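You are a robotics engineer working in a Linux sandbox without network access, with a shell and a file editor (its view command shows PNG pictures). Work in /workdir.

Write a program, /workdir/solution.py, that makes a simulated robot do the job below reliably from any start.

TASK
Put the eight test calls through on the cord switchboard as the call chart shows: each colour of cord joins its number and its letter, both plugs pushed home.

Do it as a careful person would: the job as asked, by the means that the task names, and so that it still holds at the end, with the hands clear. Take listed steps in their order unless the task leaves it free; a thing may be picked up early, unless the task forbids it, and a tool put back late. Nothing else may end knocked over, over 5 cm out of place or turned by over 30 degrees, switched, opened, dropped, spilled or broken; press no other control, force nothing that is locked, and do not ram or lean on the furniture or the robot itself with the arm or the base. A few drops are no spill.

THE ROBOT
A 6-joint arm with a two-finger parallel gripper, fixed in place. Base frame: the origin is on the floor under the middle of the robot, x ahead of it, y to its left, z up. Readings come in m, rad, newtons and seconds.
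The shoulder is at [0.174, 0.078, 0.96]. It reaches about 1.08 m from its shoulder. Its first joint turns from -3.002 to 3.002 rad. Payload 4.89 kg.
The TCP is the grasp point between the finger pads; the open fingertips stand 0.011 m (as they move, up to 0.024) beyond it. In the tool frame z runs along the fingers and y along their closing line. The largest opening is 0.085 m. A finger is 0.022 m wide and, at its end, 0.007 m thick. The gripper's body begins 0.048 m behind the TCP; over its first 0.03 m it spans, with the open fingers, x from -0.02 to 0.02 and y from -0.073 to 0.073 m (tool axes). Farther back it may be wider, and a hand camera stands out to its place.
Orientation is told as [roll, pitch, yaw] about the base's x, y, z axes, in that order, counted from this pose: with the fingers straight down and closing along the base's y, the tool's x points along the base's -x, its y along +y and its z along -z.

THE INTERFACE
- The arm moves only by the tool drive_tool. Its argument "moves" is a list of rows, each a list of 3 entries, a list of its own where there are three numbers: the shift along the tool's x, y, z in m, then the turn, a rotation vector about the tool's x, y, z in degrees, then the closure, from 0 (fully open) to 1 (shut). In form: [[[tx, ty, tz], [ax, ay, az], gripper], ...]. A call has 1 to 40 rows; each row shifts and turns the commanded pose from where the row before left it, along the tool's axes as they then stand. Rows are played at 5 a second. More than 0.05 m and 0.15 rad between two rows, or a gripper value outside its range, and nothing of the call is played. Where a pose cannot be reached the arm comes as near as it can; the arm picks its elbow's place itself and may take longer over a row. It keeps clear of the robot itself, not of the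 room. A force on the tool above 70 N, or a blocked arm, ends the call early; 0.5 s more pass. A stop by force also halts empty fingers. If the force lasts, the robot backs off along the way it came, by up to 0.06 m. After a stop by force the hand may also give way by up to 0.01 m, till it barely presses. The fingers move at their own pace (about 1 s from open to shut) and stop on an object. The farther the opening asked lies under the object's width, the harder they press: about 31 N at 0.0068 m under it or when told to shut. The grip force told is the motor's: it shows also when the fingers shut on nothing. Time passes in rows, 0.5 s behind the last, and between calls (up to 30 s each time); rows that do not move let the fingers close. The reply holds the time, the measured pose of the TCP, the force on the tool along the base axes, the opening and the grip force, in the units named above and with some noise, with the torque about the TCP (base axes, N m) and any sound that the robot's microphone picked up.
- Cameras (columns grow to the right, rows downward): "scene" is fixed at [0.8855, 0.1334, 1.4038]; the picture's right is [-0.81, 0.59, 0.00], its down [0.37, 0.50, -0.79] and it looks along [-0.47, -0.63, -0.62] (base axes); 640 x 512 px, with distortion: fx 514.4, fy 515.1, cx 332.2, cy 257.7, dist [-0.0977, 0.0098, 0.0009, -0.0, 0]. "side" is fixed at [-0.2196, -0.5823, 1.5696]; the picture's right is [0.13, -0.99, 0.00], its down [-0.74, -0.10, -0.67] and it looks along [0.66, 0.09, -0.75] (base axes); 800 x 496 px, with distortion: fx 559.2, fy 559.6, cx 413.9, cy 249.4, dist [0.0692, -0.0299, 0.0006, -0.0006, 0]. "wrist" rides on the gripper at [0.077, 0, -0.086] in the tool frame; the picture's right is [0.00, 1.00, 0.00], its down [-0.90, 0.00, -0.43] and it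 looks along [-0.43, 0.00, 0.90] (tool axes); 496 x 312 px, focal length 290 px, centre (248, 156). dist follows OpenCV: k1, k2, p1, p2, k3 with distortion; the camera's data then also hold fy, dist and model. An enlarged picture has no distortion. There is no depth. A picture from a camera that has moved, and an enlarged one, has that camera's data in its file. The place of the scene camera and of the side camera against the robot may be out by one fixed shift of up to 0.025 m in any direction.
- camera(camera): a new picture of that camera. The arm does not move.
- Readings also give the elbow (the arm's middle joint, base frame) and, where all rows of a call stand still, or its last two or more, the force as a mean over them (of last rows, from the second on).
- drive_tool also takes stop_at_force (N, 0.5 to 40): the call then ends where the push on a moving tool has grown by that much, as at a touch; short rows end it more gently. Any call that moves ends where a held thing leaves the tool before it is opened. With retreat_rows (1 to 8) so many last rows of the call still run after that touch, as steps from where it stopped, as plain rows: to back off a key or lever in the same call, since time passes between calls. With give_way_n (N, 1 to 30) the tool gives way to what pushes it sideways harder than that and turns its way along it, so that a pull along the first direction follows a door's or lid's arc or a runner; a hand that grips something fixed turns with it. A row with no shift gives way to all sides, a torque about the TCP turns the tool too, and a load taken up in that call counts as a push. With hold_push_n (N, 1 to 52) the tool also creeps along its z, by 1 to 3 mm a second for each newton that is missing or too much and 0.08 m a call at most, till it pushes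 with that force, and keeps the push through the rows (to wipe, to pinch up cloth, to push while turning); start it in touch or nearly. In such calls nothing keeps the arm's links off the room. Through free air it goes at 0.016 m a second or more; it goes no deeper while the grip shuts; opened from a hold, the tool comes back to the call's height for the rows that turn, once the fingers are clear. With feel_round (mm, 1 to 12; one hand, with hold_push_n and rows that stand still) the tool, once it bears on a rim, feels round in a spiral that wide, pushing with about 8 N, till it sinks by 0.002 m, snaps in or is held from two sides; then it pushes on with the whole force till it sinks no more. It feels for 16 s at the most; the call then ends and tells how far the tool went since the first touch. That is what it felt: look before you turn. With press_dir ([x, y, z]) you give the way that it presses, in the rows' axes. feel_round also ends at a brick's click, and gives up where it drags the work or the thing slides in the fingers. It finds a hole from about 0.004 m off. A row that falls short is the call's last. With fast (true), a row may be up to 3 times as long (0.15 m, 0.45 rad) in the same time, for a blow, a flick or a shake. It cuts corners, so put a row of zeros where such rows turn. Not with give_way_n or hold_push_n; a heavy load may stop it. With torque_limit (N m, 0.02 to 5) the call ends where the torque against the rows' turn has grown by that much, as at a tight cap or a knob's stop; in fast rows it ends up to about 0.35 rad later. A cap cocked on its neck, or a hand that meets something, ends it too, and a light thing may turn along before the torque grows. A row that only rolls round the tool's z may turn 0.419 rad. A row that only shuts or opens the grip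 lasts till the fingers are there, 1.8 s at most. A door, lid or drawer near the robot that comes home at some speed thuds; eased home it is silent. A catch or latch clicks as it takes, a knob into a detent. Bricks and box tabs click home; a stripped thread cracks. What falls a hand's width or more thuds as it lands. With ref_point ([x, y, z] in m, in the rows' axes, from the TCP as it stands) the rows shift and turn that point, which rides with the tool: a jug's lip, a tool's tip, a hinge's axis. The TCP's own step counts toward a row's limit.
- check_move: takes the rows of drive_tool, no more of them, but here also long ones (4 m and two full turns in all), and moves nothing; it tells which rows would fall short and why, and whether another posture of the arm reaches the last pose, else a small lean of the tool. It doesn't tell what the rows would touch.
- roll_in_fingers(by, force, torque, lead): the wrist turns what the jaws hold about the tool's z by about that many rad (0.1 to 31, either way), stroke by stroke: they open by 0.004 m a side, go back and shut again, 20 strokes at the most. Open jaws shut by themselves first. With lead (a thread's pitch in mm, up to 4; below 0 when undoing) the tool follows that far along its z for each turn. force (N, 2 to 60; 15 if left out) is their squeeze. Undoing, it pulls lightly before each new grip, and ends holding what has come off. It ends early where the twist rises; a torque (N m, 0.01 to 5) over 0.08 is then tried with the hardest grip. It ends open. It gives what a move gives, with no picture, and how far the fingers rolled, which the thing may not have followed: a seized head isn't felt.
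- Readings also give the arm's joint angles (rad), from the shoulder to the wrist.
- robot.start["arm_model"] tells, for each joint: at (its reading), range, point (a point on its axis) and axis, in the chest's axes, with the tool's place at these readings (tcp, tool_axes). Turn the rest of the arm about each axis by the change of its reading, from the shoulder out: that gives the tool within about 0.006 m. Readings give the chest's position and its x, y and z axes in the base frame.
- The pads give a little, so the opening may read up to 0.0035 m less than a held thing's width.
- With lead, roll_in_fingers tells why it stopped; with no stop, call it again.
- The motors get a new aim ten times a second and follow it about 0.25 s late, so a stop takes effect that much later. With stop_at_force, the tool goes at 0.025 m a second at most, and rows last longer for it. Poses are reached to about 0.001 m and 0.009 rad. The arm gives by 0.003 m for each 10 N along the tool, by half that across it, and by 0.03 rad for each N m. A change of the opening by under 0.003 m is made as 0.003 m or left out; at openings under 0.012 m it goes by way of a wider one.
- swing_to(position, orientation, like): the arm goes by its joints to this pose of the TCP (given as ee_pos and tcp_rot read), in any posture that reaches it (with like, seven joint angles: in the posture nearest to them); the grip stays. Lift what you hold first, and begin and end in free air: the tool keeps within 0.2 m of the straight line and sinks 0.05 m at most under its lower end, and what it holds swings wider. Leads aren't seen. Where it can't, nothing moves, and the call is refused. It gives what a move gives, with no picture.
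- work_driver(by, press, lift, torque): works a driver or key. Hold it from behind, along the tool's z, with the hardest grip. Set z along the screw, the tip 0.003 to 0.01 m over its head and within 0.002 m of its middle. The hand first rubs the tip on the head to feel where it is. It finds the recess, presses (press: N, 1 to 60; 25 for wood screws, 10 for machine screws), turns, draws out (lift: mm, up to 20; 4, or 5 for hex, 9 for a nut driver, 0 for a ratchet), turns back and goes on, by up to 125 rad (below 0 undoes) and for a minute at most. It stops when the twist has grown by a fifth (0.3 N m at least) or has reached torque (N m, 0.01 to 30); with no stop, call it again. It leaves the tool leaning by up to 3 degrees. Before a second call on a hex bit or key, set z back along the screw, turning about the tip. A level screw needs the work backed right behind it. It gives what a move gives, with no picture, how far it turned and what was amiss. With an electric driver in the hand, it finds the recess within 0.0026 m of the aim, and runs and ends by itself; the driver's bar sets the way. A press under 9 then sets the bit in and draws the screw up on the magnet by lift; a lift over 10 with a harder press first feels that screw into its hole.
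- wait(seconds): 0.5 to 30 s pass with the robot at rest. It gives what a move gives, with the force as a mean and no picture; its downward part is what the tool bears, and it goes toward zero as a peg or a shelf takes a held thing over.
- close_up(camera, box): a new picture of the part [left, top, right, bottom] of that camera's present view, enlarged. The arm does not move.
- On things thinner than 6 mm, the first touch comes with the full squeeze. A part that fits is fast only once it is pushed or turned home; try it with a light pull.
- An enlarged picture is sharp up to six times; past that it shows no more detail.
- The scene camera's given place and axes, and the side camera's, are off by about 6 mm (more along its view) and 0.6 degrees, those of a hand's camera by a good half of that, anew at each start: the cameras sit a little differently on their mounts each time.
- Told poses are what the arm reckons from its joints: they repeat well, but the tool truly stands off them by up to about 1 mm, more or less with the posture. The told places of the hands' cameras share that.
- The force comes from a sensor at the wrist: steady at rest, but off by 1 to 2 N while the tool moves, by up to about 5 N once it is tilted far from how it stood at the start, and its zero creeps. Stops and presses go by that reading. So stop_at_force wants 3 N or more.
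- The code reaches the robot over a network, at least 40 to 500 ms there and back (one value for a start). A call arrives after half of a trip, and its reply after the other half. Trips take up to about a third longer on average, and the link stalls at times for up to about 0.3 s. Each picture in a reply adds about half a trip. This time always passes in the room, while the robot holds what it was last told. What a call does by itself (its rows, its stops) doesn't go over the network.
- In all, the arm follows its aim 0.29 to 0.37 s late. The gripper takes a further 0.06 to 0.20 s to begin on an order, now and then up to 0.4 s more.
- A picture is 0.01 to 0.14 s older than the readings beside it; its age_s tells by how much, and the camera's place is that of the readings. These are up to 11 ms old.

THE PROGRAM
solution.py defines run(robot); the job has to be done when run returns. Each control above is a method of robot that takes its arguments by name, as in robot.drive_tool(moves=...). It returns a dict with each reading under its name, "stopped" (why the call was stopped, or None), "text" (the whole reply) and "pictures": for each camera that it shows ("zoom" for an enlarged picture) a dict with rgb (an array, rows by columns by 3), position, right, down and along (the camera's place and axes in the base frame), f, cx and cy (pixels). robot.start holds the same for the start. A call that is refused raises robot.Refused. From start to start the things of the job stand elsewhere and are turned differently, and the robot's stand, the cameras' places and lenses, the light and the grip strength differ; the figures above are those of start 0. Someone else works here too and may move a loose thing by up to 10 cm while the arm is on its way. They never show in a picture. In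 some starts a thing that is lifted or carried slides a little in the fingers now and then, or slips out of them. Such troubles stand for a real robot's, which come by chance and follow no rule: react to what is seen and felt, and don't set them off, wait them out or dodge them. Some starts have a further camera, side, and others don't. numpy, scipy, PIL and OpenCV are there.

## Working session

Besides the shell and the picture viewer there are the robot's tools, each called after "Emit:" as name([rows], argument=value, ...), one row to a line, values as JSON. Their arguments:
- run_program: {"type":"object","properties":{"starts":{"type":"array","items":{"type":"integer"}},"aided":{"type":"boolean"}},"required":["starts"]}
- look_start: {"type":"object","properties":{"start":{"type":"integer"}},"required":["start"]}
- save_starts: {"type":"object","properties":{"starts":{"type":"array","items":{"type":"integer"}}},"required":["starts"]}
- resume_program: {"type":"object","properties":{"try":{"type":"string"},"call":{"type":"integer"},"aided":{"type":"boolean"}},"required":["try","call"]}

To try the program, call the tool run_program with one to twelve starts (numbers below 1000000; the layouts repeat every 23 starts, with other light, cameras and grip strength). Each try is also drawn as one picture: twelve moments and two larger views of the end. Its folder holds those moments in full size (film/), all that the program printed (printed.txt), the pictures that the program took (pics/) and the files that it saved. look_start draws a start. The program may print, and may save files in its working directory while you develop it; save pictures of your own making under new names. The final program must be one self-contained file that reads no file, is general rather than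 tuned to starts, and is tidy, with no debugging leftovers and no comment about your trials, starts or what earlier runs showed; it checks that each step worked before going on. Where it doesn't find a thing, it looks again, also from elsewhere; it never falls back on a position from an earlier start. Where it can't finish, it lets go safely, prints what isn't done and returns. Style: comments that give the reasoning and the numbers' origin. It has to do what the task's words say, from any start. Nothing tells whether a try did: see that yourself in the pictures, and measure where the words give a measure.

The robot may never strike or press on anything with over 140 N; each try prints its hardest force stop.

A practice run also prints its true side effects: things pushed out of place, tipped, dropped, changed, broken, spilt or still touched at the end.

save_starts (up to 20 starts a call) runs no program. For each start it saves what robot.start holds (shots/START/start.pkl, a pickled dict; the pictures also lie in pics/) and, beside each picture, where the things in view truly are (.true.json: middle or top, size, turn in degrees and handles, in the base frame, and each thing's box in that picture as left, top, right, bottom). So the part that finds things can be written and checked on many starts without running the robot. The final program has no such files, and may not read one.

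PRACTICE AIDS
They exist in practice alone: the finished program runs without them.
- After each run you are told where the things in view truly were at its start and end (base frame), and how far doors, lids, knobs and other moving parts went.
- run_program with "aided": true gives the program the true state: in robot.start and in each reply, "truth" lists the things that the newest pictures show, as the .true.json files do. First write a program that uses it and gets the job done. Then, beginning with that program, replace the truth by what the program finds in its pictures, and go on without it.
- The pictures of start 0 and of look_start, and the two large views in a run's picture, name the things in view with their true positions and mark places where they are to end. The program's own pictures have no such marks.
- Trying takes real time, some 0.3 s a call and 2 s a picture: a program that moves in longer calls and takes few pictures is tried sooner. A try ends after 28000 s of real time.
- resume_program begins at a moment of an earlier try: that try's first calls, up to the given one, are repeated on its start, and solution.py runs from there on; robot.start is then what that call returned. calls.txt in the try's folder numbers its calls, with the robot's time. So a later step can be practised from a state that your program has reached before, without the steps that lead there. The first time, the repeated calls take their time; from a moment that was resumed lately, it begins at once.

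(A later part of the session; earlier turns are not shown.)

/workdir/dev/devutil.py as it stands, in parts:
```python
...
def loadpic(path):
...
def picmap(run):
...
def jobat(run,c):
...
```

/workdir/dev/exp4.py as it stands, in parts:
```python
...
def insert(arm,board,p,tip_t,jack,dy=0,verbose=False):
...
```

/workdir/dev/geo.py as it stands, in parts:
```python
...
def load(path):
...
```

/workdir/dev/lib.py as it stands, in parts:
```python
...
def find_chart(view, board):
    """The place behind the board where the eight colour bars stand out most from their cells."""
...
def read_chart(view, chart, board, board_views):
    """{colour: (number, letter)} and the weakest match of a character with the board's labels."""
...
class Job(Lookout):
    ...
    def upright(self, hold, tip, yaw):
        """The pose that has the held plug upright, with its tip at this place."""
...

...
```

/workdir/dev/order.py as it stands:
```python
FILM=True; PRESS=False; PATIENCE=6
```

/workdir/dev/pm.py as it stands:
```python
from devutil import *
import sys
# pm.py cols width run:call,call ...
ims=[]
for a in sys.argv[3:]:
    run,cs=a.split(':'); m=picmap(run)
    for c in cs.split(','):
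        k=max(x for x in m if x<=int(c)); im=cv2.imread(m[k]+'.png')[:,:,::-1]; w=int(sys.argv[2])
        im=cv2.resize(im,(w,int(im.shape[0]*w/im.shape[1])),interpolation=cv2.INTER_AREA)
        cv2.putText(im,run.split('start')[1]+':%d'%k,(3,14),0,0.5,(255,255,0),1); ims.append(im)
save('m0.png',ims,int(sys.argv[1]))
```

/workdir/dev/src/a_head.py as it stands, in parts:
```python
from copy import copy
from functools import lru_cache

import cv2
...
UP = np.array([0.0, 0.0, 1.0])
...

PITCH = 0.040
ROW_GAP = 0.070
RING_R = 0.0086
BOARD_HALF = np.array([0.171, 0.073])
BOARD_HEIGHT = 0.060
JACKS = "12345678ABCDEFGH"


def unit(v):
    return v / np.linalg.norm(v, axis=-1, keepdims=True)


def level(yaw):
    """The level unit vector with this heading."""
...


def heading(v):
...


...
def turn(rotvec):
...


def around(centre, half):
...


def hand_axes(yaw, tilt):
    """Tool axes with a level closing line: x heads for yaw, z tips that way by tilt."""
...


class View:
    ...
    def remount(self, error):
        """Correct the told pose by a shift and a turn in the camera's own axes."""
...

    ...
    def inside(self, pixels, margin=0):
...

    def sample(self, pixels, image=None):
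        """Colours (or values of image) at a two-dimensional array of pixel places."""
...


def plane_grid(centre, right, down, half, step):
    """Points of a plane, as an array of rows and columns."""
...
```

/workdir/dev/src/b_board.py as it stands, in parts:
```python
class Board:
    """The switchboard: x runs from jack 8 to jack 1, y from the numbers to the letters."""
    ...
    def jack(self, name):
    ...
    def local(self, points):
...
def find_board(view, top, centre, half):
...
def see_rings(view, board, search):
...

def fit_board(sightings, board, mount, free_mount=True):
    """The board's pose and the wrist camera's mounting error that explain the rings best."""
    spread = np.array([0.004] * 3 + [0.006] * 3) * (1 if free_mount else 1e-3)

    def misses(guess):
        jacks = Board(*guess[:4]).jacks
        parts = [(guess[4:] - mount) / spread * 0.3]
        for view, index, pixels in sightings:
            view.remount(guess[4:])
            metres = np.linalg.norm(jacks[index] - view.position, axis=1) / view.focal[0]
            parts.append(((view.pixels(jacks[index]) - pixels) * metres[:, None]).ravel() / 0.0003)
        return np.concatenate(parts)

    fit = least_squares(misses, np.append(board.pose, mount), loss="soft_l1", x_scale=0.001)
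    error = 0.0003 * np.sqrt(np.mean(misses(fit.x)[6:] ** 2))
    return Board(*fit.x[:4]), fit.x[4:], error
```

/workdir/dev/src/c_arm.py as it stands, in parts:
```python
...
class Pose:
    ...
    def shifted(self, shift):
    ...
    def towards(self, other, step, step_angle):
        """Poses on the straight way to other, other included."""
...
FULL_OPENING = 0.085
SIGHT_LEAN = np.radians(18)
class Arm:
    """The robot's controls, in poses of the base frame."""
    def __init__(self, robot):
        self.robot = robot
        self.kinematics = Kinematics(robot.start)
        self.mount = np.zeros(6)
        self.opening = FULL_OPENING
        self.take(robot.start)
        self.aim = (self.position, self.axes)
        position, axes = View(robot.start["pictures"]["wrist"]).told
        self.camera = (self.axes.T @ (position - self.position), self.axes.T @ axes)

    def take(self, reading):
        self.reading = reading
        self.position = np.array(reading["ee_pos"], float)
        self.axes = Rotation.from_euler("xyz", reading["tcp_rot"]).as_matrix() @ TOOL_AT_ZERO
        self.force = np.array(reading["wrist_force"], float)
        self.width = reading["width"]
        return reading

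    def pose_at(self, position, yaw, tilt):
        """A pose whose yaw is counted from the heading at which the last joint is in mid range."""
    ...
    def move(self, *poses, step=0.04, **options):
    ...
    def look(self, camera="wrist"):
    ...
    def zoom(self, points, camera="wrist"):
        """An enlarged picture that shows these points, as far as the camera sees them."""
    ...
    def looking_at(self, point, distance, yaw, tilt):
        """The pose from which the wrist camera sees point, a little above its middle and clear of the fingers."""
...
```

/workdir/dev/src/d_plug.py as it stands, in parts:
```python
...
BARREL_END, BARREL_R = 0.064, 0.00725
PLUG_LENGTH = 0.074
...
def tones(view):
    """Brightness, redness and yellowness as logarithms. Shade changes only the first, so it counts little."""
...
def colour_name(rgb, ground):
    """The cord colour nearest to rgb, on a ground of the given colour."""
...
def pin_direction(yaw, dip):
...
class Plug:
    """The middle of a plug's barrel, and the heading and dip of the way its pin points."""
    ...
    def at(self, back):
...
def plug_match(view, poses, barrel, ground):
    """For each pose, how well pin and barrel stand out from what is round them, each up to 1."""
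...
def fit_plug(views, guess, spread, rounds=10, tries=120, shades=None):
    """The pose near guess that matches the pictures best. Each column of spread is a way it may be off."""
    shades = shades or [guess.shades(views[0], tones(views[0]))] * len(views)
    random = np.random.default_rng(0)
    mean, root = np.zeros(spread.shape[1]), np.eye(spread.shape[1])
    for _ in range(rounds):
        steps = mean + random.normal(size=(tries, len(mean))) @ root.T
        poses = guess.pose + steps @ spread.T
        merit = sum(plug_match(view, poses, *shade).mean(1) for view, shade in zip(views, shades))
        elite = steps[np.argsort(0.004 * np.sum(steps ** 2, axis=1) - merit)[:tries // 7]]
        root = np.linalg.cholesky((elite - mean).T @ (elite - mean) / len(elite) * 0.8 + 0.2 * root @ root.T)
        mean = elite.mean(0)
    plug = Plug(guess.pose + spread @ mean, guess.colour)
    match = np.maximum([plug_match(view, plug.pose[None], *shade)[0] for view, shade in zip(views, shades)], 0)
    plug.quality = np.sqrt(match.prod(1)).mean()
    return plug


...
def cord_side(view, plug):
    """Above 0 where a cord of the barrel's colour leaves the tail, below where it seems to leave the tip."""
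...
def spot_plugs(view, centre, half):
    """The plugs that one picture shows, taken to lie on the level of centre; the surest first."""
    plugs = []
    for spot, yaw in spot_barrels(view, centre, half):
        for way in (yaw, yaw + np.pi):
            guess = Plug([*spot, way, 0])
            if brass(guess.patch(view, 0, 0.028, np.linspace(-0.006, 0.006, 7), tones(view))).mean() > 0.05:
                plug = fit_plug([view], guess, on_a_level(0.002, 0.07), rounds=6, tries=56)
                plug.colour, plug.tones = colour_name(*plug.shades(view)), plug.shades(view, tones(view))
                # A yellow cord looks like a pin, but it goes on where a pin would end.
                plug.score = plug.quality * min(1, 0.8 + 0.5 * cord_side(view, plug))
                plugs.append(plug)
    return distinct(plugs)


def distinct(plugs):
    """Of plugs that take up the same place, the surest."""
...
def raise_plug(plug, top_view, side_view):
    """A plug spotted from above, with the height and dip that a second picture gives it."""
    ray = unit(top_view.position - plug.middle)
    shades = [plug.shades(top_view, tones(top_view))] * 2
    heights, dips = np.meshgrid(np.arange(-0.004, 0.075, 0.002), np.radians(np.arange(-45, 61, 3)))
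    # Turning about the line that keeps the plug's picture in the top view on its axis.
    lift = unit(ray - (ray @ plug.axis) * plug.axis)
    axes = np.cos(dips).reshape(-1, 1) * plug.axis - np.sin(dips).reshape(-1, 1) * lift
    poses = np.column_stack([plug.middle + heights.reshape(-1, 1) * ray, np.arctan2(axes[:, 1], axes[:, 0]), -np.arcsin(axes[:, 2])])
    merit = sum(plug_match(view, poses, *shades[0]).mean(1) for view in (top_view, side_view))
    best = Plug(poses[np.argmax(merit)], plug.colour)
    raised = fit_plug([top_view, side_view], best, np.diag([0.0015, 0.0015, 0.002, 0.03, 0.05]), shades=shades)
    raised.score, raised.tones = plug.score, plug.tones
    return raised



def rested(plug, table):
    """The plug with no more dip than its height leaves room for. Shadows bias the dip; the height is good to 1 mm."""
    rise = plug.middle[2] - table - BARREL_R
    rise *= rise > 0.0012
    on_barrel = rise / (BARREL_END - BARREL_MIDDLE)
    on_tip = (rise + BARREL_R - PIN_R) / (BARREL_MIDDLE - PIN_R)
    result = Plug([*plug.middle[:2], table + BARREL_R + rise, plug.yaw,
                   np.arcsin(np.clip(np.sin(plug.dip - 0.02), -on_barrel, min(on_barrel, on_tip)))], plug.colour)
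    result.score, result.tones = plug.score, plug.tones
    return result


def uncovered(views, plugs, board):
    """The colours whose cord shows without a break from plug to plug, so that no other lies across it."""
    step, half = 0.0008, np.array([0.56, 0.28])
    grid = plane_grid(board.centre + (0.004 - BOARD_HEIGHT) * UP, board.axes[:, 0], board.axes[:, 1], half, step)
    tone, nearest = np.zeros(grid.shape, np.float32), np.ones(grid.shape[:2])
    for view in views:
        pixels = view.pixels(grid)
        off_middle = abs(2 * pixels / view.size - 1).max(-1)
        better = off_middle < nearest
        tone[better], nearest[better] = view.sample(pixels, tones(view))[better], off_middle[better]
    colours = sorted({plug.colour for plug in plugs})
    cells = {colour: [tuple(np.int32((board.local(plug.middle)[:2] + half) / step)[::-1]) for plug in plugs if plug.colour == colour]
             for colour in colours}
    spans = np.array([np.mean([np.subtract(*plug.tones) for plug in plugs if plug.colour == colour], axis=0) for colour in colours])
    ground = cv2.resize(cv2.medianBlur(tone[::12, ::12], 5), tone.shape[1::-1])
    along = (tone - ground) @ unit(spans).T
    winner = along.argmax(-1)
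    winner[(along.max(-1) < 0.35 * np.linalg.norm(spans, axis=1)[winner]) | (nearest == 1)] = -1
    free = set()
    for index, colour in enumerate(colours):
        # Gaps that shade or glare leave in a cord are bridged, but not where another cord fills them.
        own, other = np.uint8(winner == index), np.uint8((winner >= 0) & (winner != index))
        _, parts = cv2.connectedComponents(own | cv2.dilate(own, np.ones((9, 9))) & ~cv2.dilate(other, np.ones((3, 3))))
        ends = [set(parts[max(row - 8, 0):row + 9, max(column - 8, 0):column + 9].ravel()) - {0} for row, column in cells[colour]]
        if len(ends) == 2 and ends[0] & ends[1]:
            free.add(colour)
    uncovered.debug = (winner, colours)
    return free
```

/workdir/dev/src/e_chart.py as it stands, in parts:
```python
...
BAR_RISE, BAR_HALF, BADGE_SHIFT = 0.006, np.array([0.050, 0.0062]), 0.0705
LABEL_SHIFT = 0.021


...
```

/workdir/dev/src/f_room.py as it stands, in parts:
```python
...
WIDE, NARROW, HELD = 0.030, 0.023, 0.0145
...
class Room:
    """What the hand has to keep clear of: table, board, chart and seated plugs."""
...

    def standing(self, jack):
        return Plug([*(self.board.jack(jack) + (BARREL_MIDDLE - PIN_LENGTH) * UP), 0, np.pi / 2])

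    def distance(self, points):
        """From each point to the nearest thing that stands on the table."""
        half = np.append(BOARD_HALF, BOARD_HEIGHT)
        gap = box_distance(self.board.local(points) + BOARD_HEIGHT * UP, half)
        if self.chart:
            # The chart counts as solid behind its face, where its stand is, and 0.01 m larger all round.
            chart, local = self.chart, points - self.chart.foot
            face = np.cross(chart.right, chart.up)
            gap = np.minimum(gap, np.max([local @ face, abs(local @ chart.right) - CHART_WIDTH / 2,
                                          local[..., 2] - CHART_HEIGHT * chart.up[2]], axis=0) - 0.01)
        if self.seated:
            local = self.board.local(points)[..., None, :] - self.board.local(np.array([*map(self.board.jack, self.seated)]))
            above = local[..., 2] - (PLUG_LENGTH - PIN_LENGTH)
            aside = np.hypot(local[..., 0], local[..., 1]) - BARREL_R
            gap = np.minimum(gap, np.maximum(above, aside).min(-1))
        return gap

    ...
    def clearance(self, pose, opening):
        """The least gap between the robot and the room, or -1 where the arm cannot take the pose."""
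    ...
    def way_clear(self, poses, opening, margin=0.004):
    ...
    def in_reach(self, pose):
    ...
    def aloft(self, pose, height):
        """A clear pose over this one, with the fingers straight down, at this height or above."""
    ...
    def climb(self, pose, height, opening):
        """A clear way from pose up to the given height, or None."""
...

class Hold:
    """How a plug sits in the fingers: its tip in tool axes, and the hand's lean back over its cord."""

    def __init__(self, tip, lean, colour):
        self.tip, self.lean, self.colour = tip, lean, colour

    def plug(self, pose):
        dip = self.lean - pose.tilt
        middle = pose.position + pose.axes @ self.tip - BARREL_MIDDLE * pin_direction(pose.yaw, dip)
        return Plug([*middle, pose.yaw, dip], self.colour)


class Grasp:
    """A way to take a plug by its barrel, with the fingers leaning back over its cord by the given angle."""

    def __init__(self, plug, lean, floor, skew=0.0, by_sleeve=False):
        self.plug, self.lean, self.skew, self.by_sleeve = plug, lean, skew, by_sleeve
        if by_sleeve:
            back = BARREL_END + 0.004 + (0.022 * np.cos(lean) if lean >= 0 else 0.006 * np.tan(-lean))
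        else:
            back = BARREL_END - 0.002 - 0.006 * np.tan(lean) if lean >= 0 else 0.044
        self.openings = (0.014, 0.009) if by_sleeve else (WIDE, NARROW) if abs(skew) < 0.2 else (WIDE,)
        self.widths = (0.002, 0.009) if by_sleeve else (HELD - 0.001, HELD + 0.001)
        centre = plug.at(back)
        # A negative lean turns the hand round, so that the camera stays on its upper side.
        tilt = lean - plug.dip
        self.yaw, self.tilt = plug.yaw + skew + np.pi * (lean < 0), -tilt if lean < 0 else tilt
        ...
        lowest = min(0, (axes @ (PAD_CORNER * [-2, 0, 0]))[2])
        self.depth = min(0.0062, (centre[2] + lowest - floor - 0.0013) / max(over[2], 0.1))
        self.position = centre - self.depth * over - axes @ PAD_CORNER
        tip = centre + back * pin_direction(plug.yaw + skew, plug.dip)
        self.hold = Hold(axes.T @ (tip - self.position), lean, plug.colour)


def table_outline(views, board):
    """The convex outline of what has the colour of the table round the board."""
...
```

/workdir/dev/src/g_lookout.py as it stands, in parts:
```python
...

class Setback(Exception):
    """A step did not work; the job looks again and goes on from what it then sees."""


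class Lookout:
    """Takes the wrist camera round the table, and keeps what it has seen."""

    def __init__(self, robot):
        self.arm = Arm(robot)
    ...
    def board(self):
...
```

View /workdir/dev/m0.png

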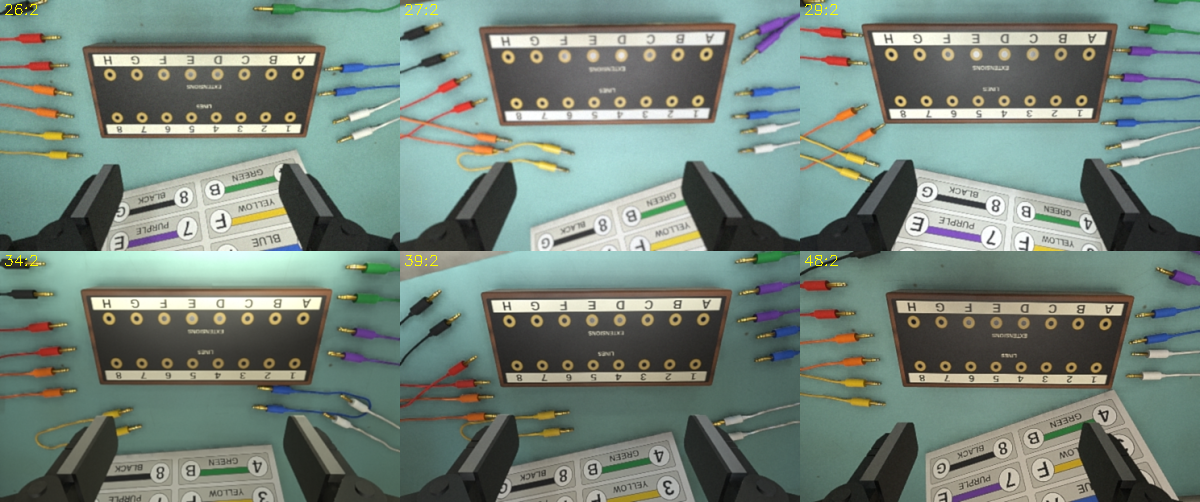

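```bash
cd /workdir/runs; grep -n "located\|fetch\|call " 014_start30/log.txt | grep -A14 "0.22.*-0.11" | cut -c1-150 | head -24; for s in 31 34; do grep "located\|fetch\|SETB" 014_start$s/log.txt | tail -22 | head -8 | cut -c1-170; done
```

```text
154:[461 t857] located green [([0.227, -0.114, -0.053], -5, 0)]
155:[461 t857] fetch [-20.0, 0.0] 0.03 
156:[461 t857] fetch to [0.21, -0.18, -0.05] -5
159:   call 471 None  None [-23.2, 15.7, 19.0] 0.0152
161:[478 t888] located green [([0.209, -0.166, -0.053], -3, 0)]
166:[492 t909] located green [([0.208, -0.165, -0.053], -3, 0)]
171:[506 t931] located green [([0.208, -0.165, -0.053], -3, 0)]
177:[526 t963] located green [([0.208, -0.165, -0.053], -3, 0)]
182:[540 t984] located green [([0.209, -0.166, -0.053], -3, 0)]
194:[586 t1051] located green [([0.21, -0.164, -0.053], 13, 0)]
208:[638 t1129] located purple [([0.184, -0.025, -0.053], -154, 0), ([0.223, -0.069, -0.047], -121, -4)]
209:[638 t1129] fetch [-35.0, 25.0] 0.03 
210:[638 t1129] fetch to [0.22, -0.09, -0.05] -141
215:[655 t1158] located purple [([0.223, -0.088, -0.053], -139, 0), ([0.194, -0.034, -0.053], -164, 0)]
227:[704 t1250] located purple []
[360 t696] located yellow [([-0.127, -0.157, -0.053], 27, 0), ([-0.148, -0.118, -0.052], 27, 1)]
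[360 t696] fetch [-20.0, 0.0] 0.03 
[360 t696] SETBACK yellow no free place on the table
[366 t707] located yellow [([-0.148, -0.118, -0.053], 27, 0), ([-0.127, -0.157, -0.053], 27, 0)]
[366 t707] fetch [-20.0, 0.0] 0.03 
[366 t707] SETBACK yellow no free place on the table
[372 t717] located yellow [([-0.148, -0.118, -0.053], 27, 0), ([-0.128, -0.157, -0.053], 27, 0)]
[372 t717] fetch [-20.0, 0.0] 0.03 
[291 t584] SETBACK white no way to take hold of a white plug
[297 t593] located white [([-0.196, -0.085, -0.053], -179, 0)]
[297 t593] SETBACK white no way to take hold of a white plug
[303 t602] located white [([-0.196, -0.085, -0.053], -179, 0)]
[303 t602] SETBACK white no way to take hold of a white plug
[319 t630] located white [([-0.195, -0.085, -0.053], -179, 0)]
[319 t630] SETBACK white no way to take hold of a white plug
[325 t639] located white [([-0.195, -0.086, -0.053], -179, 0)]
```

```bash
cd /workdir/dev; wc -l src/*; grep -n "def joints\|def nudged\|def around" src/*; python3 pm.py 3 420 014_start30:461,466,478 014_start34:297 014_start31:360 014_start35:300
```

```text
  112 src/a_head.py
  107 src/b_board.py
  173 src/c_arm.py
  243 src/d_plug.py
   84 src/e_chart.py
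  170 src/f_room.py
  156 src/g_lookout.py
  324 src/h_job.py
 1369 total
src/a_head.py:41:def around(centre, half):
src/c_arm.py:43:    def joints(self, pose):
src/f_room.py:94:    def nudged(self, pose, good):
```

View /workdir/dev/m0.png

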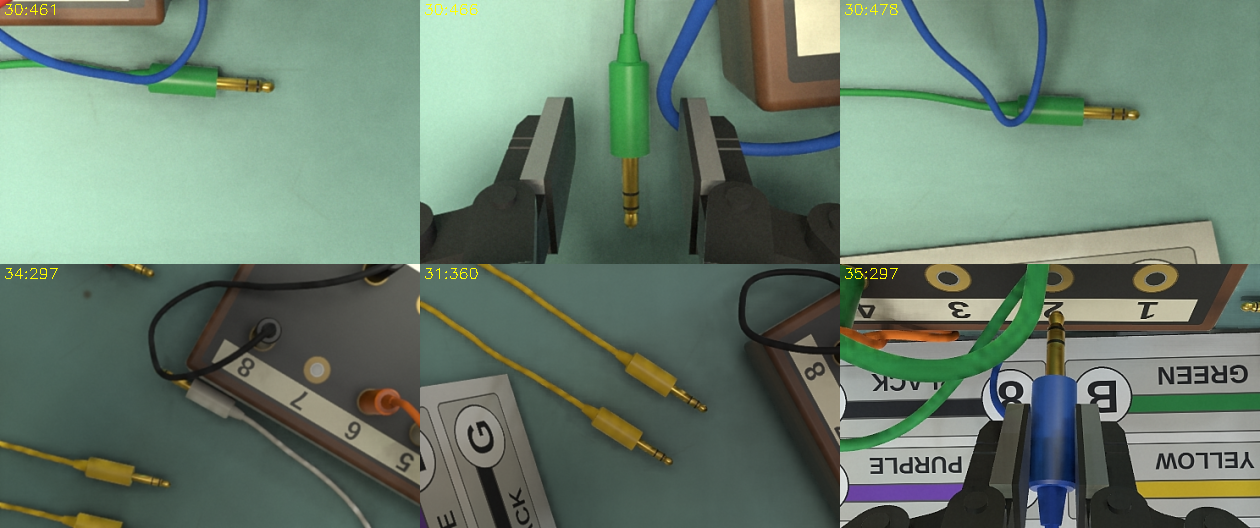

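```bash
cd /workdir/dev; python3 - <<'E'
p='src/a_head.py'; s=open(p).read()
s=s.replace('''from copy import copy
from functools import lru_cache
''','''"""Put the test calls through on a cord switchboard.

The wrist camera measures the board by its brass rings and reads the call chart by
comparing its characters with the board's own labels. The cords are then taken one by
one, those that lie on top first. A lying plug is gripped by the rear of its barrel, with
the fingers leaning back over its cord, so that a turn of the hand stands it upright. While
the first plug goes to its jack, the second dangles and is laid on a free part of the
table, from where it is taken next. Every step begins with a new look, so a step that
failed is simply planned again. At the end each jack is inspected.

Lengths are in m, angles in rad, forces in N. The sizes of board, chart, plugs and hand
were measured in enlarged pictures; where things stand is found anew each time.
"""

from functools import lru_cache
''')
s=s.replace('''
PITCH = 0.040
ROW_GAP = 0.070
RING_R = 0.0086
BOARD_HALF = np.array([0.171, 0.073])
BOARD_HEIGHT = 0.060
JACKS = "12345678ABCDEFGH"

''','''

class Setback(Exception):
    """A step did not work; the job looks again and goes on from what it then sees."""


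# ---------------------------------------------------------------- geometry and pictures
''')
s=s.replace('''def around(centre, half):
''','''def around(centre, half):
    """Four points on the level of centre, at this distance from it."""
''')
s+='''

def best_steps(merit, size, rounds, tries):
    """Cross-entropy search for the best vector of a given size, from a standard normal spread."""
    random = np.random.default_rng(0)
    mean, root = np.zeros(size), np.eye(size)
    for progress in np.linspace(0, 1, rounds):
        steps = mean + random.normal(size=(tries, size)) @ root.T
        elite = steps[np.argsort(-merit(steps, progress))[:tries // 7]]
        root = np.linalg.cholesky(0.75 * (elite - mean).T @ (elite - mean) / len(elite) + 0.25 * root @ root.T)
        mean = elite.mean(0)
    return mean
'''
open(p,'w').write(s)
p='src/g_lookout.py'; s=open(p).read()
a=s.index('class Setback'); b=s.index('class Lookout'); open(p,'w').write(s[:a]+s[b:])

p='src/b_board.py'; s=open(p).read()
s='''

# ---------------------------------------------------------------- the switchboard

JACKS = "12345678ABCDEFGH"
PITCH, ROW_GAP, RING_R = 0.040, 0.070, 0.0086   # two rows of eight jacks, each in a brass ring
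BOARD_HALF, BOARD_HEIGHT = np.array([0.171, 0.073]), 0.060
LABEL_SHIFT = 0.021                             # from a jack outward to its label
'''+s
s+='''

def label_strips(view, board):
    """The brightness along the two strips of labels, in standard deviations from its mean."""
    strips = np.vstack([plane_grid(board.centre + side * (ROW_GAP / 2 + LABEL_SHIFT) * board.axes[:, 1],
                                   board.axes[:, 0], board.axes[:, 1], (BOARD_HALF[0], 0.011), 0.001) for side in (-1, 1)])
    light = view.sample(view.pixels(strips), cv2.GaussianBlur(view.rgb.mean(-1), (0, 0), 1))
    return (light - light.mean()) / (light.std() + 1e-6)


def follow_board(view, board, strips):
    """The board where its label strips now lie, and how well they match there (up to 1).

    The strips serve because the rings are hidden once plugs stand in them."""
    def placed(change):
        return Board(*(board.pose + np.insert(change, 2, 0)))

    def refined(change):
        fit = least_squares(lambda x: (label_strips(view, placed(x - 1)) - strips).ravel(), np.add(change, 1),
                            loss="soft_l1", f_scale=0.2, diff_step=3e-4, x_scale=[0.001, 0.001, 0.006], max_nfev=15)
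        return np.mean(label_strips(view, placed(fit.x - 1)) * strips), fit.x - 1

    match, change = refined(np.zeros(3))
    if match < 0.75:
        # Search 0.12 m all round, as someone may have moved it by 0.1 m.
        guesses, rows = [], len(strips) // 2
        gap = round((ROW_GAP + 2 * LABEL_SHIFT) / 0.001)
        for angle in np.radians(np.arange(-30, 31, 1.5)):
            axes = placed([0, 0, angle]).axes
            grid = plane_grid(board.centre, axes[:, 0], axes[:, 1], np.array([BOARD_HALF[0], 0.067]) + 0.12, 0.001)
            light = view.sample(view.pixels(grid)).mean(-1)
            both = (cv2.matchTemplate(light[:-gap], strips[:rows], cv2.TM_CCOEFF_NORMED)
                    + cv2.matchTemplate(light[gap:], strips[rows:], cv2.TM_CCOEFF_NORMED))
            _, score, _, place = cv2.minMaxLoc(both)
            guesses.append((score, [*(axes[:2, :2] @ (0.001 * np.array(place) - 0.12)), angle]))
        match, change = max((match, change), refined(max(guesses)[1]), key=lambda fit: fit[0])
    return placed(change), match
'''
open(p,'w').write(s)

p='src/e_chart.py'; s=open(p).read()
s=s.replace('LABEL_SHIFT = 0.021\n','')
open(p,'w').write(s)

p='src/d_plug.py'; s=open(p).read()
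a=s.index('    random = np.random.default_rng(0)'); b=s.index('    match = np.maximum([plug_match')
s=s[:a]+'''
    def merit(steps, _):
        poses = guess.pose + steps @ spread.T
        return sum(plug_match(view, poses, *shade).mean(1) for view, shade in zip(views, shades)) - 0.004 * np.sum(steps ** 2, axis=1)

    plug = Plug(guess.pose + spread @ best_steps(merit, spread.shape[1], rounds, tries), guess.colour)
'''+s[b:]
s=s.replace('''                plug.score = plug.quality * min(1, 0.8 + 0.5 * cord_side(view, plug))
''','''                plug.score = plug.quality * min(1, 0.8 + 0.5 * cord_side(view, plug))
                # Blur eats into a dark outline on a bright ground and halves the barrel's match.
                plug.score *= np.sqrt(2) if plug.colour == "black" else 1
''')
s=s.replace("    uncovered.debug = (winner, colours)\n","")
s=s.replace("    return raised\n\n\n\n","    return raised\n\n\n")
s=s.replace("def rested(plug, table):","def rested(plug, floor):").replace("plug.middle[2] - table - BARREL_R","plug.middle[2] - floor - BARREL_R").replace("table + BARREL_R + rise","floor + BARREL_R + rise")
s+='''

def shows_home(view, jack, colour):
    """Whether a plug of this colour stands in the jack with its barrel down on the ring.

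    Seen aslant, such a barrel leaves only the ring's outer rim in sight. Brass 1.5 mm further in shows a gap."""
    step, sight = 0.00025, unit(view.position - jack)
    heights = np.arange(-0.004, 0.014, step)
    spokes = np.array([level(heading(sight) + angle) for angle in np.linspace(-0.6, 0.6, 7)])
    pixels = view.pixels(jack + BARREL_R * spokes[:, None] + heights[:, None] * UP)
    rgb, tone, barrel = view.sample(pixels), view.sample(pixels, tones(view)), heights > 0.007
    outer = np.argmax(np.diff(np.median(rgb[:, :20, 0], axis=0))) + 1
    inner = outer + max(2, int((RING_R - BARREL_R) * np.tan(np.arcsin(sight[2])) / step))
    unlike = np.median(np.linalg.norm(tone - np.median(tone[:, barrel], axis=(0, 1)), axis=-1), axis=0)
    # The board's face is black, so a barrel has to be well above it to count as white.
    seen = colour_name(np.median(rgb[:, barrel], axis=(0, 1)), 1.5 * np.median(rgb[:, 0], axis=0) + 15)
    return view.inside(pixels).all() and seen == colour and unlike[inner + 6:inner + 9].mean() < 0.5 * unlike[outer + 1:inner].max()


# ---------------------------------------------------------------- a plug in the fingers

GRIP = 0.058   # from the tip back to where the pads hold the barrel, about which a plug turns in them
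OUTLINE, SHOULDER, BAND, REAR = range(4)


def plug_edges():
    """Short stretches of a plug's edges: their kinds, and for nine points of each the way back
    from the tip, the radius and the angle round the axis from the side that faces the camera."""
    pin, barrel = 0.00315, 0.00728
    edges = [(OUTLINE, stretch, radius, [side * np.pi / 2] * 2) for side in (-1, 1)
             for radius, ends in ((pin, (16, 22, 28)), (barrel, (31.5, 36, 42, 52, 61))) for stretch in zip(ends, ends[1:])]
    edges += [(BAND, [back] * 2, pin, arc) for back, arc in ((8.85, (-0.8, 0.8)), (14.45, (-0.8, 0)), (14.45, (0, 0.8)))]
    edges += [(kind, [back] * 2, barrel, arc) for kind, back in ((SHOULDER, 30), (REAR, 63))
              for arc in ((-1.05, -0.5), (-0.3, 0.3), (0.5, 1.05))]
    points = [[np.linspace(*stretch, 9) / 1000, np.full(9, radius), np.linspace(*arc, 9)] for _, stretch, radius, arc in edges]
    return np.array([edge[0] for edge in edges]), np.transpose(points, (1, 0, 2))


EDGE_KINDS, EDGES = plug_edges()


def edge_points(grips, axes, camera):
    """For each pose of a plug, the points of its edges and the directions across them."""
    back, radius, angle = EDGES[..., None]
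    grips, axes, outline = grips[:, None, None], axes[:, None, None], (EDGE_KINDS == OUTLINE)[:, None, None]
    across = np.cross(axes, camera - grips)
    angle = angle - outline * np.sign(angle) * radius / np.linalg.norm(across, axis=-1, keepdims=True)
    across = unit(across)
    points = grips + (GRIP - back) * axes + radius * (np.cos(angle) * np.cross(across, axes) + np.sin(angle) * across)
    return points, np.where(outline, np.sign(angle) * across, -axes)


def edge_strength(view, points, normals, offsets, gap):
    """For each pose, edge and offset from it, how strongly the picture shows an edge of that kind."""
    def colour(shift):
        spots = points[:, :, None] + (offsets + shift)[:, None, None] * normals[:, :, None]
        return view.sample(view.pixels(spots).reshape(len(spots), -1, 2)).reshape(spots.shape).mean(-2)

    rise = colour(gap) - colour(-gap)
    dark = np.minimum(colour(-2 * gap - 0.0003), colour(2 * gap + 0.0003)) - colour(0)
    # The pin's bands are dark lines, and the barrel's rear face is lit from above.
    strength = np.select([EDGE_KINDS[:, None] == BAND, EDGE_KINDS[:, None] == REAR],
                         [dark.mean(-1), rise.mean(-1)], np.sqrt(np.mean(rise ** 2, axis=-1)))
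    return np.sqrt(3) * np.maximum(strength, 0)


def see_held(view, grip, axis, closing, looseness):
    """(grip, axis) of the plug in the fingers, or None if fewer than two thirds of its edges fit.

    One picture is enough: at 0.1 m the plug's known sizes give its distance to about 1 mm."""
    aside = unit(closing - (closing @ axis) * axis)
    frame = np.array([axis, aside, np.cross(axis, aside)])
    # It slides along itself and nods easily, but the pads centre it and keep it nearly straight sideways.
    spread = np.array([0.003 * looseness, 0.0005, 0.0012 * looseness, 0.03, 0.08 * looseness])

    def posed(steps):
        change = np.atleast_2d(steps) * spread
        return grip + change[:, :3] @ frame, unit(axis + change[:, 3:] @ frame[1:])

    def merit(steps, progress):
        strength = edge_strength(view, *edge_points(*posed(steps), view.position), np.zeros(1), 0.0012 - 0.0008 * progress)[..., 0]
        return strength / (strength + 25) @ np.where(EDGE_KINDS == OUTLINE, 0.6, 1) - 0.08 * np.sum(steps ** 2, axis=1)

    def misses(steps, seen, scale):
        return np.sum((seen - view.pixels(edge_points(*posed(steps), view.position)[0][0])) * scale, axis=-1).mean(1)

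    steps = best_steps(merit, 5, 8, int(300 * looseness))
    for search in (0.0008, 0.0004):
        offsets = np.linspace(-2 * search, 2 * search, 65)
        points, normals = edge_points(*posed(steps), view.position)
        strength = edge_strength(view, points, normals, offsets, 0.00022)[0]
        near = abs(offsets - offsets[np.argmax(strength * np.exp(-0.5 * (offsets / search) ** 2), axis=1), None]) < 0.00035
        peak = np.max(strength * near, axis=1)
        weight = np.maximum(strength - 0.6 * peak[:, None], 0) * near + 1e-9
        seen = view.pixels(points[0] + (weight @ offsets / weight.sum(1))[:, None, None] * normals[0])
        scale = view.pixels(points[0] + 0.001 * normals[0]) - view.pixels(points[0])
        scale *= 0.001 / np.sum(scale ** 2, axis=-1, keepdims=True)
        noise = np.hypot(0.00004, 0.0015 / (peak + 1))
        steps = least_squares(lambda x: np.append(misses(x, seen, scale) / noise, 0.7 * x), steps, loss="cauchy", f_scale=1.5).x
    fitting = (abs(misses(steps, seen, scale)) < 0.0002) & (peak > 10)
    see_held.ok = fitting.sum()  # dev
    return [part[0] for part in posed(steps)] if fitting.mean() > 0.65 else None
'''
open(p,'w').write(s)
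E
./build.sh order.py dbg.py; cat > t37.py <<'E'
from devutil import *
import time
S=pickle.load(open('hover.pkl','rb')); t0=time.time(); R=[]
for s in S:
    v=loadpic(s['path']).remount(s['mount']); tip=s['jack']+0.015*UP
    y=unit(v.axes[:,0]*[1,1,0]); f=np.cross(UP,y); f*=np.sign(f@(v.position-tip)); row=[]
    for loose in (1,2):
        r=see_held(v,tip+GRIP*UP,-UP,y,loose)
        row.append([np.nan]*3 if r is None else np.array([UP,y,f])@(r[0]+GRIP*r[1]-tip)*1000)
    R.append(row)
R=np.array(R); ok=np.array([s['res']==0 for s in S]); print((time.time()-t0)/len(S)/2, len(S))
for k in (0,1): print(np.isnan(R[:,k,0]).sum(),np.nanmedian(R[ok,k],0),np.nanstd(R[ok,k],0),np.nanmax(abs(R[ok,k]),0))
print((np.isnan(R[:,0,0])&np.isnan(R[:,1,0])).sum())
for s,r in zip(S,R):
    if s['res']!=0: print(s['run'][-2:],s['col'][:3],s['res'],r.round(1).tolist())
# board following on the overview pictures
for s in (26,27,34):
    run=f'014_start{s}'; j=jobat(run,40); v=loadpic(picmap(run)[2]).remount(j.arm.mount); ref=label_strips(v,j.board)
    for d in ([0,0,0,0],[0.003,-0.002,0,0.01],[0.04,0,0,0],[0.06,-0.07,0,0.2]):
        t0=time.time(); b,m=follow_board(v,Board(*(j.board.pose+d)),ref); print(((b.pose-j.board.pose)*1000).round(2),'%.2f %.1fs'%(m,time.time()-t0),end=' | ')
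    print()
E
python3 t37.py
```

```text
0.3252108617673946 158
25 [-0.2562 -0.0694 -0.3561] [0.6892 0.8084 1.0833] [2.0835 2.5196 3.4401]
23 [-0.2283 -0.0216 -0.3902] [0.738  0.8156 2.2812] [ 2.0888  2.5035 18.5893]
18
26 bla -7.0 [[0.3, -0.1, 4.7], [0.3, -0.2, 4.7]]
26 yel None [[-1.9, -3.1, -1.5], [-1.9, -3.1, -1.5]]
30 gre None [[-0.7, 1.0, -5.5], [-0.7, 1.0, -5.5]]
30 gre None [[0.5, -0.8, 0.0], [0.5, -0.8, 0.0]]
30 pur None [[0.7, -0.9, 1.5], [0.7, -0.9, 1.5]]
30 pur -3.5 [[-0.8, -0.6, -0.2], [-0.8, -0.6, -0.2]]
30 pur None [[-0.5, -1.2, -3.1], [-0.5, -1.2, -3.1]]
30 pur None [[-0.2, -0.9, -2.4], [0.0, -1.0, -2.0]]
33 gre None [[-3.2, -7.6, 2.9], [nan, nan, nan]]
35 gre None [[-1.0, 3.7, -3.3], [-1.0, 3.7, -3.3]]
35 gre 3.5 [[-0.3, -0.2, -3.1], [-0.3, -0.2, -3.1]]
35 yel None [[0.4, -0.5, 5.8], [0.4, -0.5, 5.8]]
39 yel None [[-0.6, -5.8, -0.7], [-0.6, -5.8, -0.7]]
48 bla -3.5 [[-1.0, 3.0, 0.1], [-1.0, 3.0, 0.1]]
48 whi None [[0.4, -1.9, 5.8], [-0.1, -1.0, 5.4]]
48 red -3.5 [[-1.5, 0.6, 3.2], [-1.6, 0.6, 3.2]]
[0. 0. 0. 0.] 1.00 0.0s | [0.   0.   0.   0.01] 1.00 0.2s | [0.   0.   0.   0.01] 1.00 1.3s | [0.   0.   0.   0.04] 1.00 1.2s | 
[0. 0. 0. 0.] 1.00 0.0s | [0. 0. 0. 0.] 1.00 0.2s | [0. 0. 0. 0.] 1.00 1.3s | [ 0. -0.  0.  0.] 1.00 1.3s | 
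[0. 0. 0. 0.] 1.00 0.0s | [0.   0.   0.   0.01] 1.00 0.2s | [0. 0. 0. 0.] 1.00 1.3s | [0.   0.   0.   0.02] 1.00 1.3s | 
```

```bash
cd /workdir/dev; python3 - <<'E'
p='src/d_plug.py'; s=open(p).read()
s=s.replace('''"""(grip, axis) of the plug in the fingers, or None if fewer than two thirds of its edges fit.''','''"""The share of a held plug's edges that fit the picture, and the grip point and axis with which they do.''')
s=s.replace('''    see_held.ok = fitting.sum()  # dev
    return [part[0] for part in posed(steps)] if fitting.mean() > 0.65 else None
''','''    return fitting.mean(), *(part[0] for part in posed(steps))
''')
open(p,'w').write(s)

p='src/c_arm.py'; s=open(p).read()
s=s.replace('''        self.opening = FULL_OPENING
        self.take(robot.start)''','''        self.opening = FULL_OPENING
        self.clicks = 0
        self.take(robot.start)''')
s=s.replace('''        self.width = reading["width"]
''','''        self.width = reading["width"]
        self.clicks += "snap" in str(reading.get("heard"))
''')
open(p,'w').write(s)

p='src/f_room.py'; s=open(p).read()
a=s.index('    def standing('); b=s.index('    def distance(')
s=s[:a]+'''    def floor(self, point):
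        """The height of what a plug at this place lies on."""
        return self.board.top if np.all(abs(self.board.local(point)[:2]) < BOARD_HALF) else self.board.table

'''+s[b:]
a=s.index('class Hold:'); b=s.index('class Grasp:')
s=s[:a]+'''class Hold:
    """How a plug sits in the fingers: its grip point and axis in tool axes, and the hand's lean back over its cord."""

    def __init__(self, grip, axis, lean):
        self.grip, self.axis, self.lean = grip, axis, lean
        self.tip = grip + GRIP * axis


'''+s[b:]
s=s.replace('''        tip = centre + back * pin_direction(plug.yaw + skew, plug.dip)
        self.hold = Hold(axes.T @ (tip - self.position), lean, plug.colour)
''','''        # The closing pads turn a skew plug into line with them.
        axis = pin_direction(plug.yaw + skew, plug.dip)
        self.hold = Hold(axes.T @ (centre + (back - GRIP) * axis - self.position), axes.T @ axis, lean)
''')
s=s.replace("self.depth = min(","depth = min(").replace("self.depth * over","depth * over")
open(p,'w').write(s)
E
cat > src/g_lookout.py <<'E'


# ---------------------------------------------------------------- looking round

USUAL_TOP = 0.80   # a board on a table of the usual 0.74 m; only the first, rough search relies on it
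CRUISE = 0.32      # over the table; the chart's upper edge is at 0.26
# Six patches round the board, in its axes; one enlarged picture shows each at 1 mm a pixel.
TILES = [(-0.32, 0.105), (-0.32, -0.125), (0, -0.13), (0.32, -0.125), (0.32, 0.105), (0, 0.14)]
TILE_HALF = np.array([0.225, 0.14])


class Lookout:
    """Takes the wrist camera round the table, and keeps what it has seen."""

    def __init__(self, robot):
        self.arm = Arm(robot)
        self.room = None
        self.calls = {}          # colour: (number, letter)
        self.loose = []          # the plugs that lie about
        self.free = set()        # the colours whose cord has no other across it
        self.blind_surveys = 0
        self.strips = self.chart_face = None

    @property
    def board(self):
        return self.room.board

    @property
    def front(self):
        """The heading from the numbers to the letters, which is towards the robot."""
        return self.board.yaw + np.pi / 2

    def on_table(self, x, y, height=BARREL_R):
        return self.board.centre + self.board.axes @ [x, y, height - BOARD_HEIGHT]

    def rectangle(self, centre, half):
        return centre + np.array([(x * half[0], y * half[1], 0) for x in (-1, 1) for y in (-1, 1)]) @ self.board.axes.T

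    def open_jacks(self, colour):
        return [jack for jack in self.calls[colour] if jack not in self.room.seated]

    def follow(self, *poses, step=0.04, **options):
        """Go through these poses on straight lines, which give way where the arm's reach ends."""
        way = [self.arm.pose]
        for pose in poses:
            way += way[-1].towards(pose, step, 0.12)
        return self.arm.move(*map(self.room.in_reach, way[1:]), **options)

    def travel(self, goal, height=CRUISE):
        """Go up, across at the given height and down to goal."""
        here, opening = self.arm.pose, min(self.arm.opening, WIDE)
        up, down = self.room.climb(here, height, opening), self.room.climb(goal, height, opening)
        if down is None:
            raise Setback("no clear way to a pose")
        way = [*(up or [here, here.shifted(0.04 * UP), self.room.aloft(here, height)]), *down[::-1]]
        lowest = min(here.position[2], goal.position[2]) - self.board.table
        if lowest > height - 0.08 and self.room.way_clear([here, goal], opening):
            way = [here, goal]
        if not self.follow(*way[1:]):
            raise Setback("the arm was stopped on its way")

    def view_from(self, point, distance, sight, swings=range(-90, 91, 15)):
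        """Go where the wrist camera sees point as nearly along sight as the arm's reach allows."""
        options = []
        for swing in np.radians(swings):
            for tilt in np.radians(np.arange(-48, 50, 6)):
                miss = np.arccos(np.clip(hand_axes(self.front + swing, tilt - SIGHT_LEAN)[:, 2] @ unit(sight), -1, 1))
                options.append((miss + 0.1 * abs(swing), self.front + swing, tilt))
        for _, yaw, tilt in sorted(options):
            pose = self.arm.looking_at(point, distance, yaw, tilt)
            if self.room.clearance(pose, WIDE) > 0.02 and self.room.climb(pose, CRUISE, WIDE):
                return self.travel(pose)
        raise Setback("no place to look from")

    def overview(self):
        """A picture of the whole board, with the foot of the chart between the fingers."""
        self.arm.opening = FULL_OPENING
        self.travel(self.room.in_reach(self.arm.looking_at(self.board.centre, 0.36, self.front, 0)))
        return self.arm.look()

    def sight_board(self):
        """Find the board roughly in any camera's picture, swinging the arm aside if it does not show."""
        arm, foot = self.arm, self.arm.kinematics.foot
        for swing in (0, 0.5, -0.8):
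            if swing:
                here = arm.pose
                position = foot + turn(swing * UP) @ (here.position - foot)
                arm.move(arm.pose_at([*position[:2], USUAL_TOP + CRUISE], here.yaw + swing, 0))
            found = [find_board(arm.look(camera), USUAL_TOP, foot + [0.25, -0.3, 0], 0.9) for camera in arm.robot.start["pictures"]]
            rings, board = max(found, key=lambda pair: pair[0])
            self.log("sight", [round(f[0], 1) for f in found])
            if rings > 9:
                self.room = Room(arm.kinematics, board)
                return
        raise Setback("the switchboard is nowhere in sight")

    def measure_board(self):
        """Fit the board's pose and the camera's mounting to the rings as seen from six sides."""
        arm = self.arm
        views = [self.overview()]
        rings, board = find_board(views[0], self.board.top, self.board.centre, 0.3)
        if rings < 11:
            raise Setback("the switchboard is not where it seemed to be")
        self.room.board = board
        # The chart is placed roughly first, so that the low views keep clear of it.
        self.travel(arm.looking_at(self.on_table(0, -0.33, 0.18), 0.5, self.front, np.radians(-40)))
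        self.room.chart = find_chart(arm.look(), self.board)[1]
        for shift, distance, yaw, tilt in ((0.07, 0.25, 70, 35), (0.11, 0.22, 0, 12), (0, 0.2, 0, -30),
                                           (-0.11, 0.22, 0, 12), (-0.07, 0.25, -70, 35)):
            point = self.board.centre + shift * self.board.axes[:, 0]
            for further in (1, 1.3):
                pose = arm.looking_at(point, further * distance, self.front + np.radians(yaw), np.radians(tilt))
                if self.room.clearance(pose, WIDE) > 0.03 and self.room.climb(pose, 0.15, WIDE):
                    self.travel(pose, 0.15)
                    views.append(arm.look())
                    break
        for search in (0.012, 0.003):
            rings = [see_rings(view.remount(arm.mount), self.board, search) for view in views]
            self.room.board, mount, error = fit_board(rings, self.board)
            arm.mount = mount if error < 0.0006 else arm.mount
        self.log("board", self.board.pose.round(4).tolist(), arm.mount * 1000, "err %.2f" % (error * 1000), [len(r[1]) for r in rings])
        # A good fit leaves 0.2 mm, and the jacks forgive 2.5 mm.
        if error > 0.0006 or sum(len(index) >= 6 for _, index, _ in rings) < 3:
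            raise Setback("the rings do not fit one board")

    def face_chart(self, distance):
        """Place the chart by a picture from its front, and return that picture."""
        for _ in range(2):
            chart = self.room.chart
            self.view_from(chart.at(np.array([0, 0.17])), distance, np.cross(chart.up, chart.right))
            view = self.arm.zoom(chart.at(np.array([[-0.23, -0.02], [0.23, -0.02], [-0.23, 0.28], [0.23, 0.28]])))
            score, self.room.chart = find_chart(view, self.board)
            self.log("chart %.2f" % score)
            if score > 0.4:
                return view
            self.room.chart = find_chart(self.arm.look(), self.board)[1]
        return view

    def read_calls(self):
        for distance in (0.5, 0.42, 0.58):
            self.view_from(self.board.centre, distance - 0.08, -UP, [0])
            labels = [self.arm.zoom(self.rectangle(self.board.centre + side * 0.08 * self.board.axes[:, 0], (0.09, 0.075)))
                      for side in (-1, 1)]
            calls, weakest = read_chart(self.face_chart(distance), self.room.chart, self.board, labels)
            self.log("weakest %.2f" % weakest, " ".join(k[:3] + v[0] + v[1] for k, v in calls.items()))
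            if len(calls) == 8 and weakest > 0.7:
                self.calls = calls
                return
        raise Setback("the chart could not be read")

    def check_furniture(self):
        """Board and chart stand loose. See whether they have moved since the last look, and follow them."""
        view = self.overview()
        if self.strips is None:
            self.strips = label_strips(view, self.board)
        board, match = follow_board(view, self.board, self.strips)
        shift = np.linalg.norm(board.jacks - self.board.jacks, axis=1).max()
        # The middle of the picture's lowest quarter shows the chart and little else.
        width, height = view.size
        face = cv2.GaussianBlur(view.rgb.mean(-1), (0, 0), 3)[3 * height // 4:, 3 * width // 8:5 * width // 8]
        same = 1 if self.chart_face is None else np.corrcoef(face.ravel(), self.chart_face.ravel())[0, 1]
        self.log("furniture %.2f %.1f chart %.2f" % (match, shift * 1000, same))
        self.chart_face = face
        if match > 0.6 and shift > 0.001:
            self.room.board = board
        if same < 0.6:
            self.face_chart(0.5)

    def plugs_in(self, view, centre, half):
        """The plugs on the level of centre that a picture shows, without look-alikes on the board or the chart."""
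        def in_the_open(plug):
            ray = plug.middle + np.outer(np.arange(0, 0.3, 0.01), unit(view.position - plug.middle))
            return self.room.distance(ray).min() > 0 and abs(centre[2] - self.room.floor(plug.middle)) < 0.03
        return [plug for plug in spot_plugs(view, centre, half) if plug.score > 0.3 and in_the_open(plug)]

    def note(self, plugs):
        """Keep the first of these plugs, as many of each colour as are not seated."""
        self.loose = [plug for colour in self.calls
                      for plug in [p for p in plugs if p.colour == colour][:len(self.open_jacks(colour))]]

    def survey(self):
        """Look for the loose plugs: where they were last seen, then if need be all over the table and on the board."""
        cords = [self.board.local(plug.at(np.array([0.05, 0.15, 0.25])))[:, :2] for plug in self.loose]
        likely = {int(np.argmin(np.max(abs(spot - TILES) / TILE_HALF, axis=1))) for cord in cords for spot in cord}
        tiles = [self.on_table(*tile) for tile in TILES]
        batches = [[tiles[k] for k in sorted(likely)], [tile for k, tile in enumerate(tiles) if k not in likely],
                   [self.board.centre + BARREL_R * UP, self.on_table(0.55, 0), self.on_table(-0.55, 0)]]
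        # After a survey that missed a plug the next one looks aslant, past whatever hid it.
        sight = (0, 0.45, -0.45)[self.blind_surveys % 3] * self.board.axes[:, 1] - UP
        views, wide, plugs = [], [], []
        self.arm.opening = FULL_OPENING
        for batch, doubt in zip(batches, (0.42, 0.35, 0)):
            for centre in batch:
                self.view_from(centre, 0.46, sight, [0])
                views.append(self.arm.zoom(self.rectangle(centre, TILE_HALF)))
                plugs += self.plugs_in(views[-1], centre, 0.27)
                if self.room.outline is None:
                    wide.append(self.arm.look())
            self.note(distinct(plugs))
            # Look-alikes score up to about 0.4, so a weak find does not end the search.
            if len(self.loose) + len(self.room.seated) == len(JACKS) and all(plug.score > doubt for plug in self.loose):
                break
        self.blind_surveys = self.blind_surveys + 1 if batch is batches[-1] else 0
        if wide:
            self.room.outline = table_outline(wide, self.board)
        self.free = uncovered(views, self.loose, self.board) if self.loose else set()
        self.log("survey", " ".join("%s%.2f" % (p.colour[:3], p.score) for p in self.loose), "covered", {p.colour for p in self.loose} - self.free)

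    def locate(self, colour, near, half=0.1):
        """The plugs of this colour near a place, measured from two directions."""
        near = np.append(near[:2], self.room.floor(near) + BARREL_R)
        toward = unit((near - self.arm.kinematics.foot) * [1, 1, 0])
        outward = unit((near - self.board.centre) * [1, 1, 0])
        views = []
        for sight in (0.7 * toward - 0.3 * outward - UP, -UP):
            self.view_from(near, 0.40, sight)
            views.append(self.arm.zoom(around(near, half)))
        side, top = views
        found = self.plugs_in(top, near, 1.7 * half)
        for index, plug in enumerate(found):
            if plug.colour == colour:
                raised = raise_plug(plug, top, side)
                self.log("  raise", "%.2f %.2f" % (plug.quality, raised.quality), "z %.1f dip %.1f" % ((raised.middle[2] - near[2]) * 1000, np.degrees(raised.dip)))
                if raised.quality > 0.7 * plug.quality:
                    found[index] = rested(raised, near[2] - BARREL_R)
        unseen = [plug for plug in self.loose
                  if plug.colour != colour and not top.inside(top.pixels(plug.at(np.array([0, PLUG_LENGTH]))), 5).all()]
        self.note(distinct(found + unseen))
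        return [plug for plug in self.loose if plug.colour == colour]

    def not_shown_home(self, jacks):
        """Those of these jacks whose plug is not seen to be home from any of three sides; cords hide some views."""
        doubtful = set(jacks)
        self.arm.opening = FULL_OPENING
        for aside in (0.3, -0.3, 0):
            for half in (JACKS[:4] + JACKS[8:12], JACKS[4:8] + JACKS[12:]):
                if doubtful & set(half):
                    centre = np.mean([*map(self.board.jack, half)], axis=0) + 0.005 * UP
                    self.view_from(centre, 0.3, self.board.axes @ [aside, -1, -1], [0, 15, -15])
                    view = self.arm.zoom(self.rectangle(centre, (0.078, 0.058)))
                    doubtful -= {jack for jack in half if jack in doubtful and shows_home(view, self.board.jack(jack), self.room.seated[jack])}
        self.log("doubtful", sorted(doubtful), "of", len(jacks))
        return sorted(doubtful)
E
python3 - <<'E'
p='/workdir/dev/src/b_board.py'; s=open(p).read()
s=s.replace('def fit_board(sightings, board, mount, free_mount=True):','def fit_board(sightings, board):')
s=s.replace('''    spread = np.array([0.004] * 3 + [0.006] * 3) * (1 if free_mount else 1e-3)
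''','''    spread = np.array([0.004] * 3 + [0.006] * 3)   # how far off a hand camera is said to sit
''').replace("[(guess[4:] - mount) / spread * 0.3]","[guess[4:] / spread * 0.3]").replace("np.append(board.pose, mount)","np.append(board.pose, np.zeros(6))")
open(p,'w').write(s)
E
```

```text
(no output)
```

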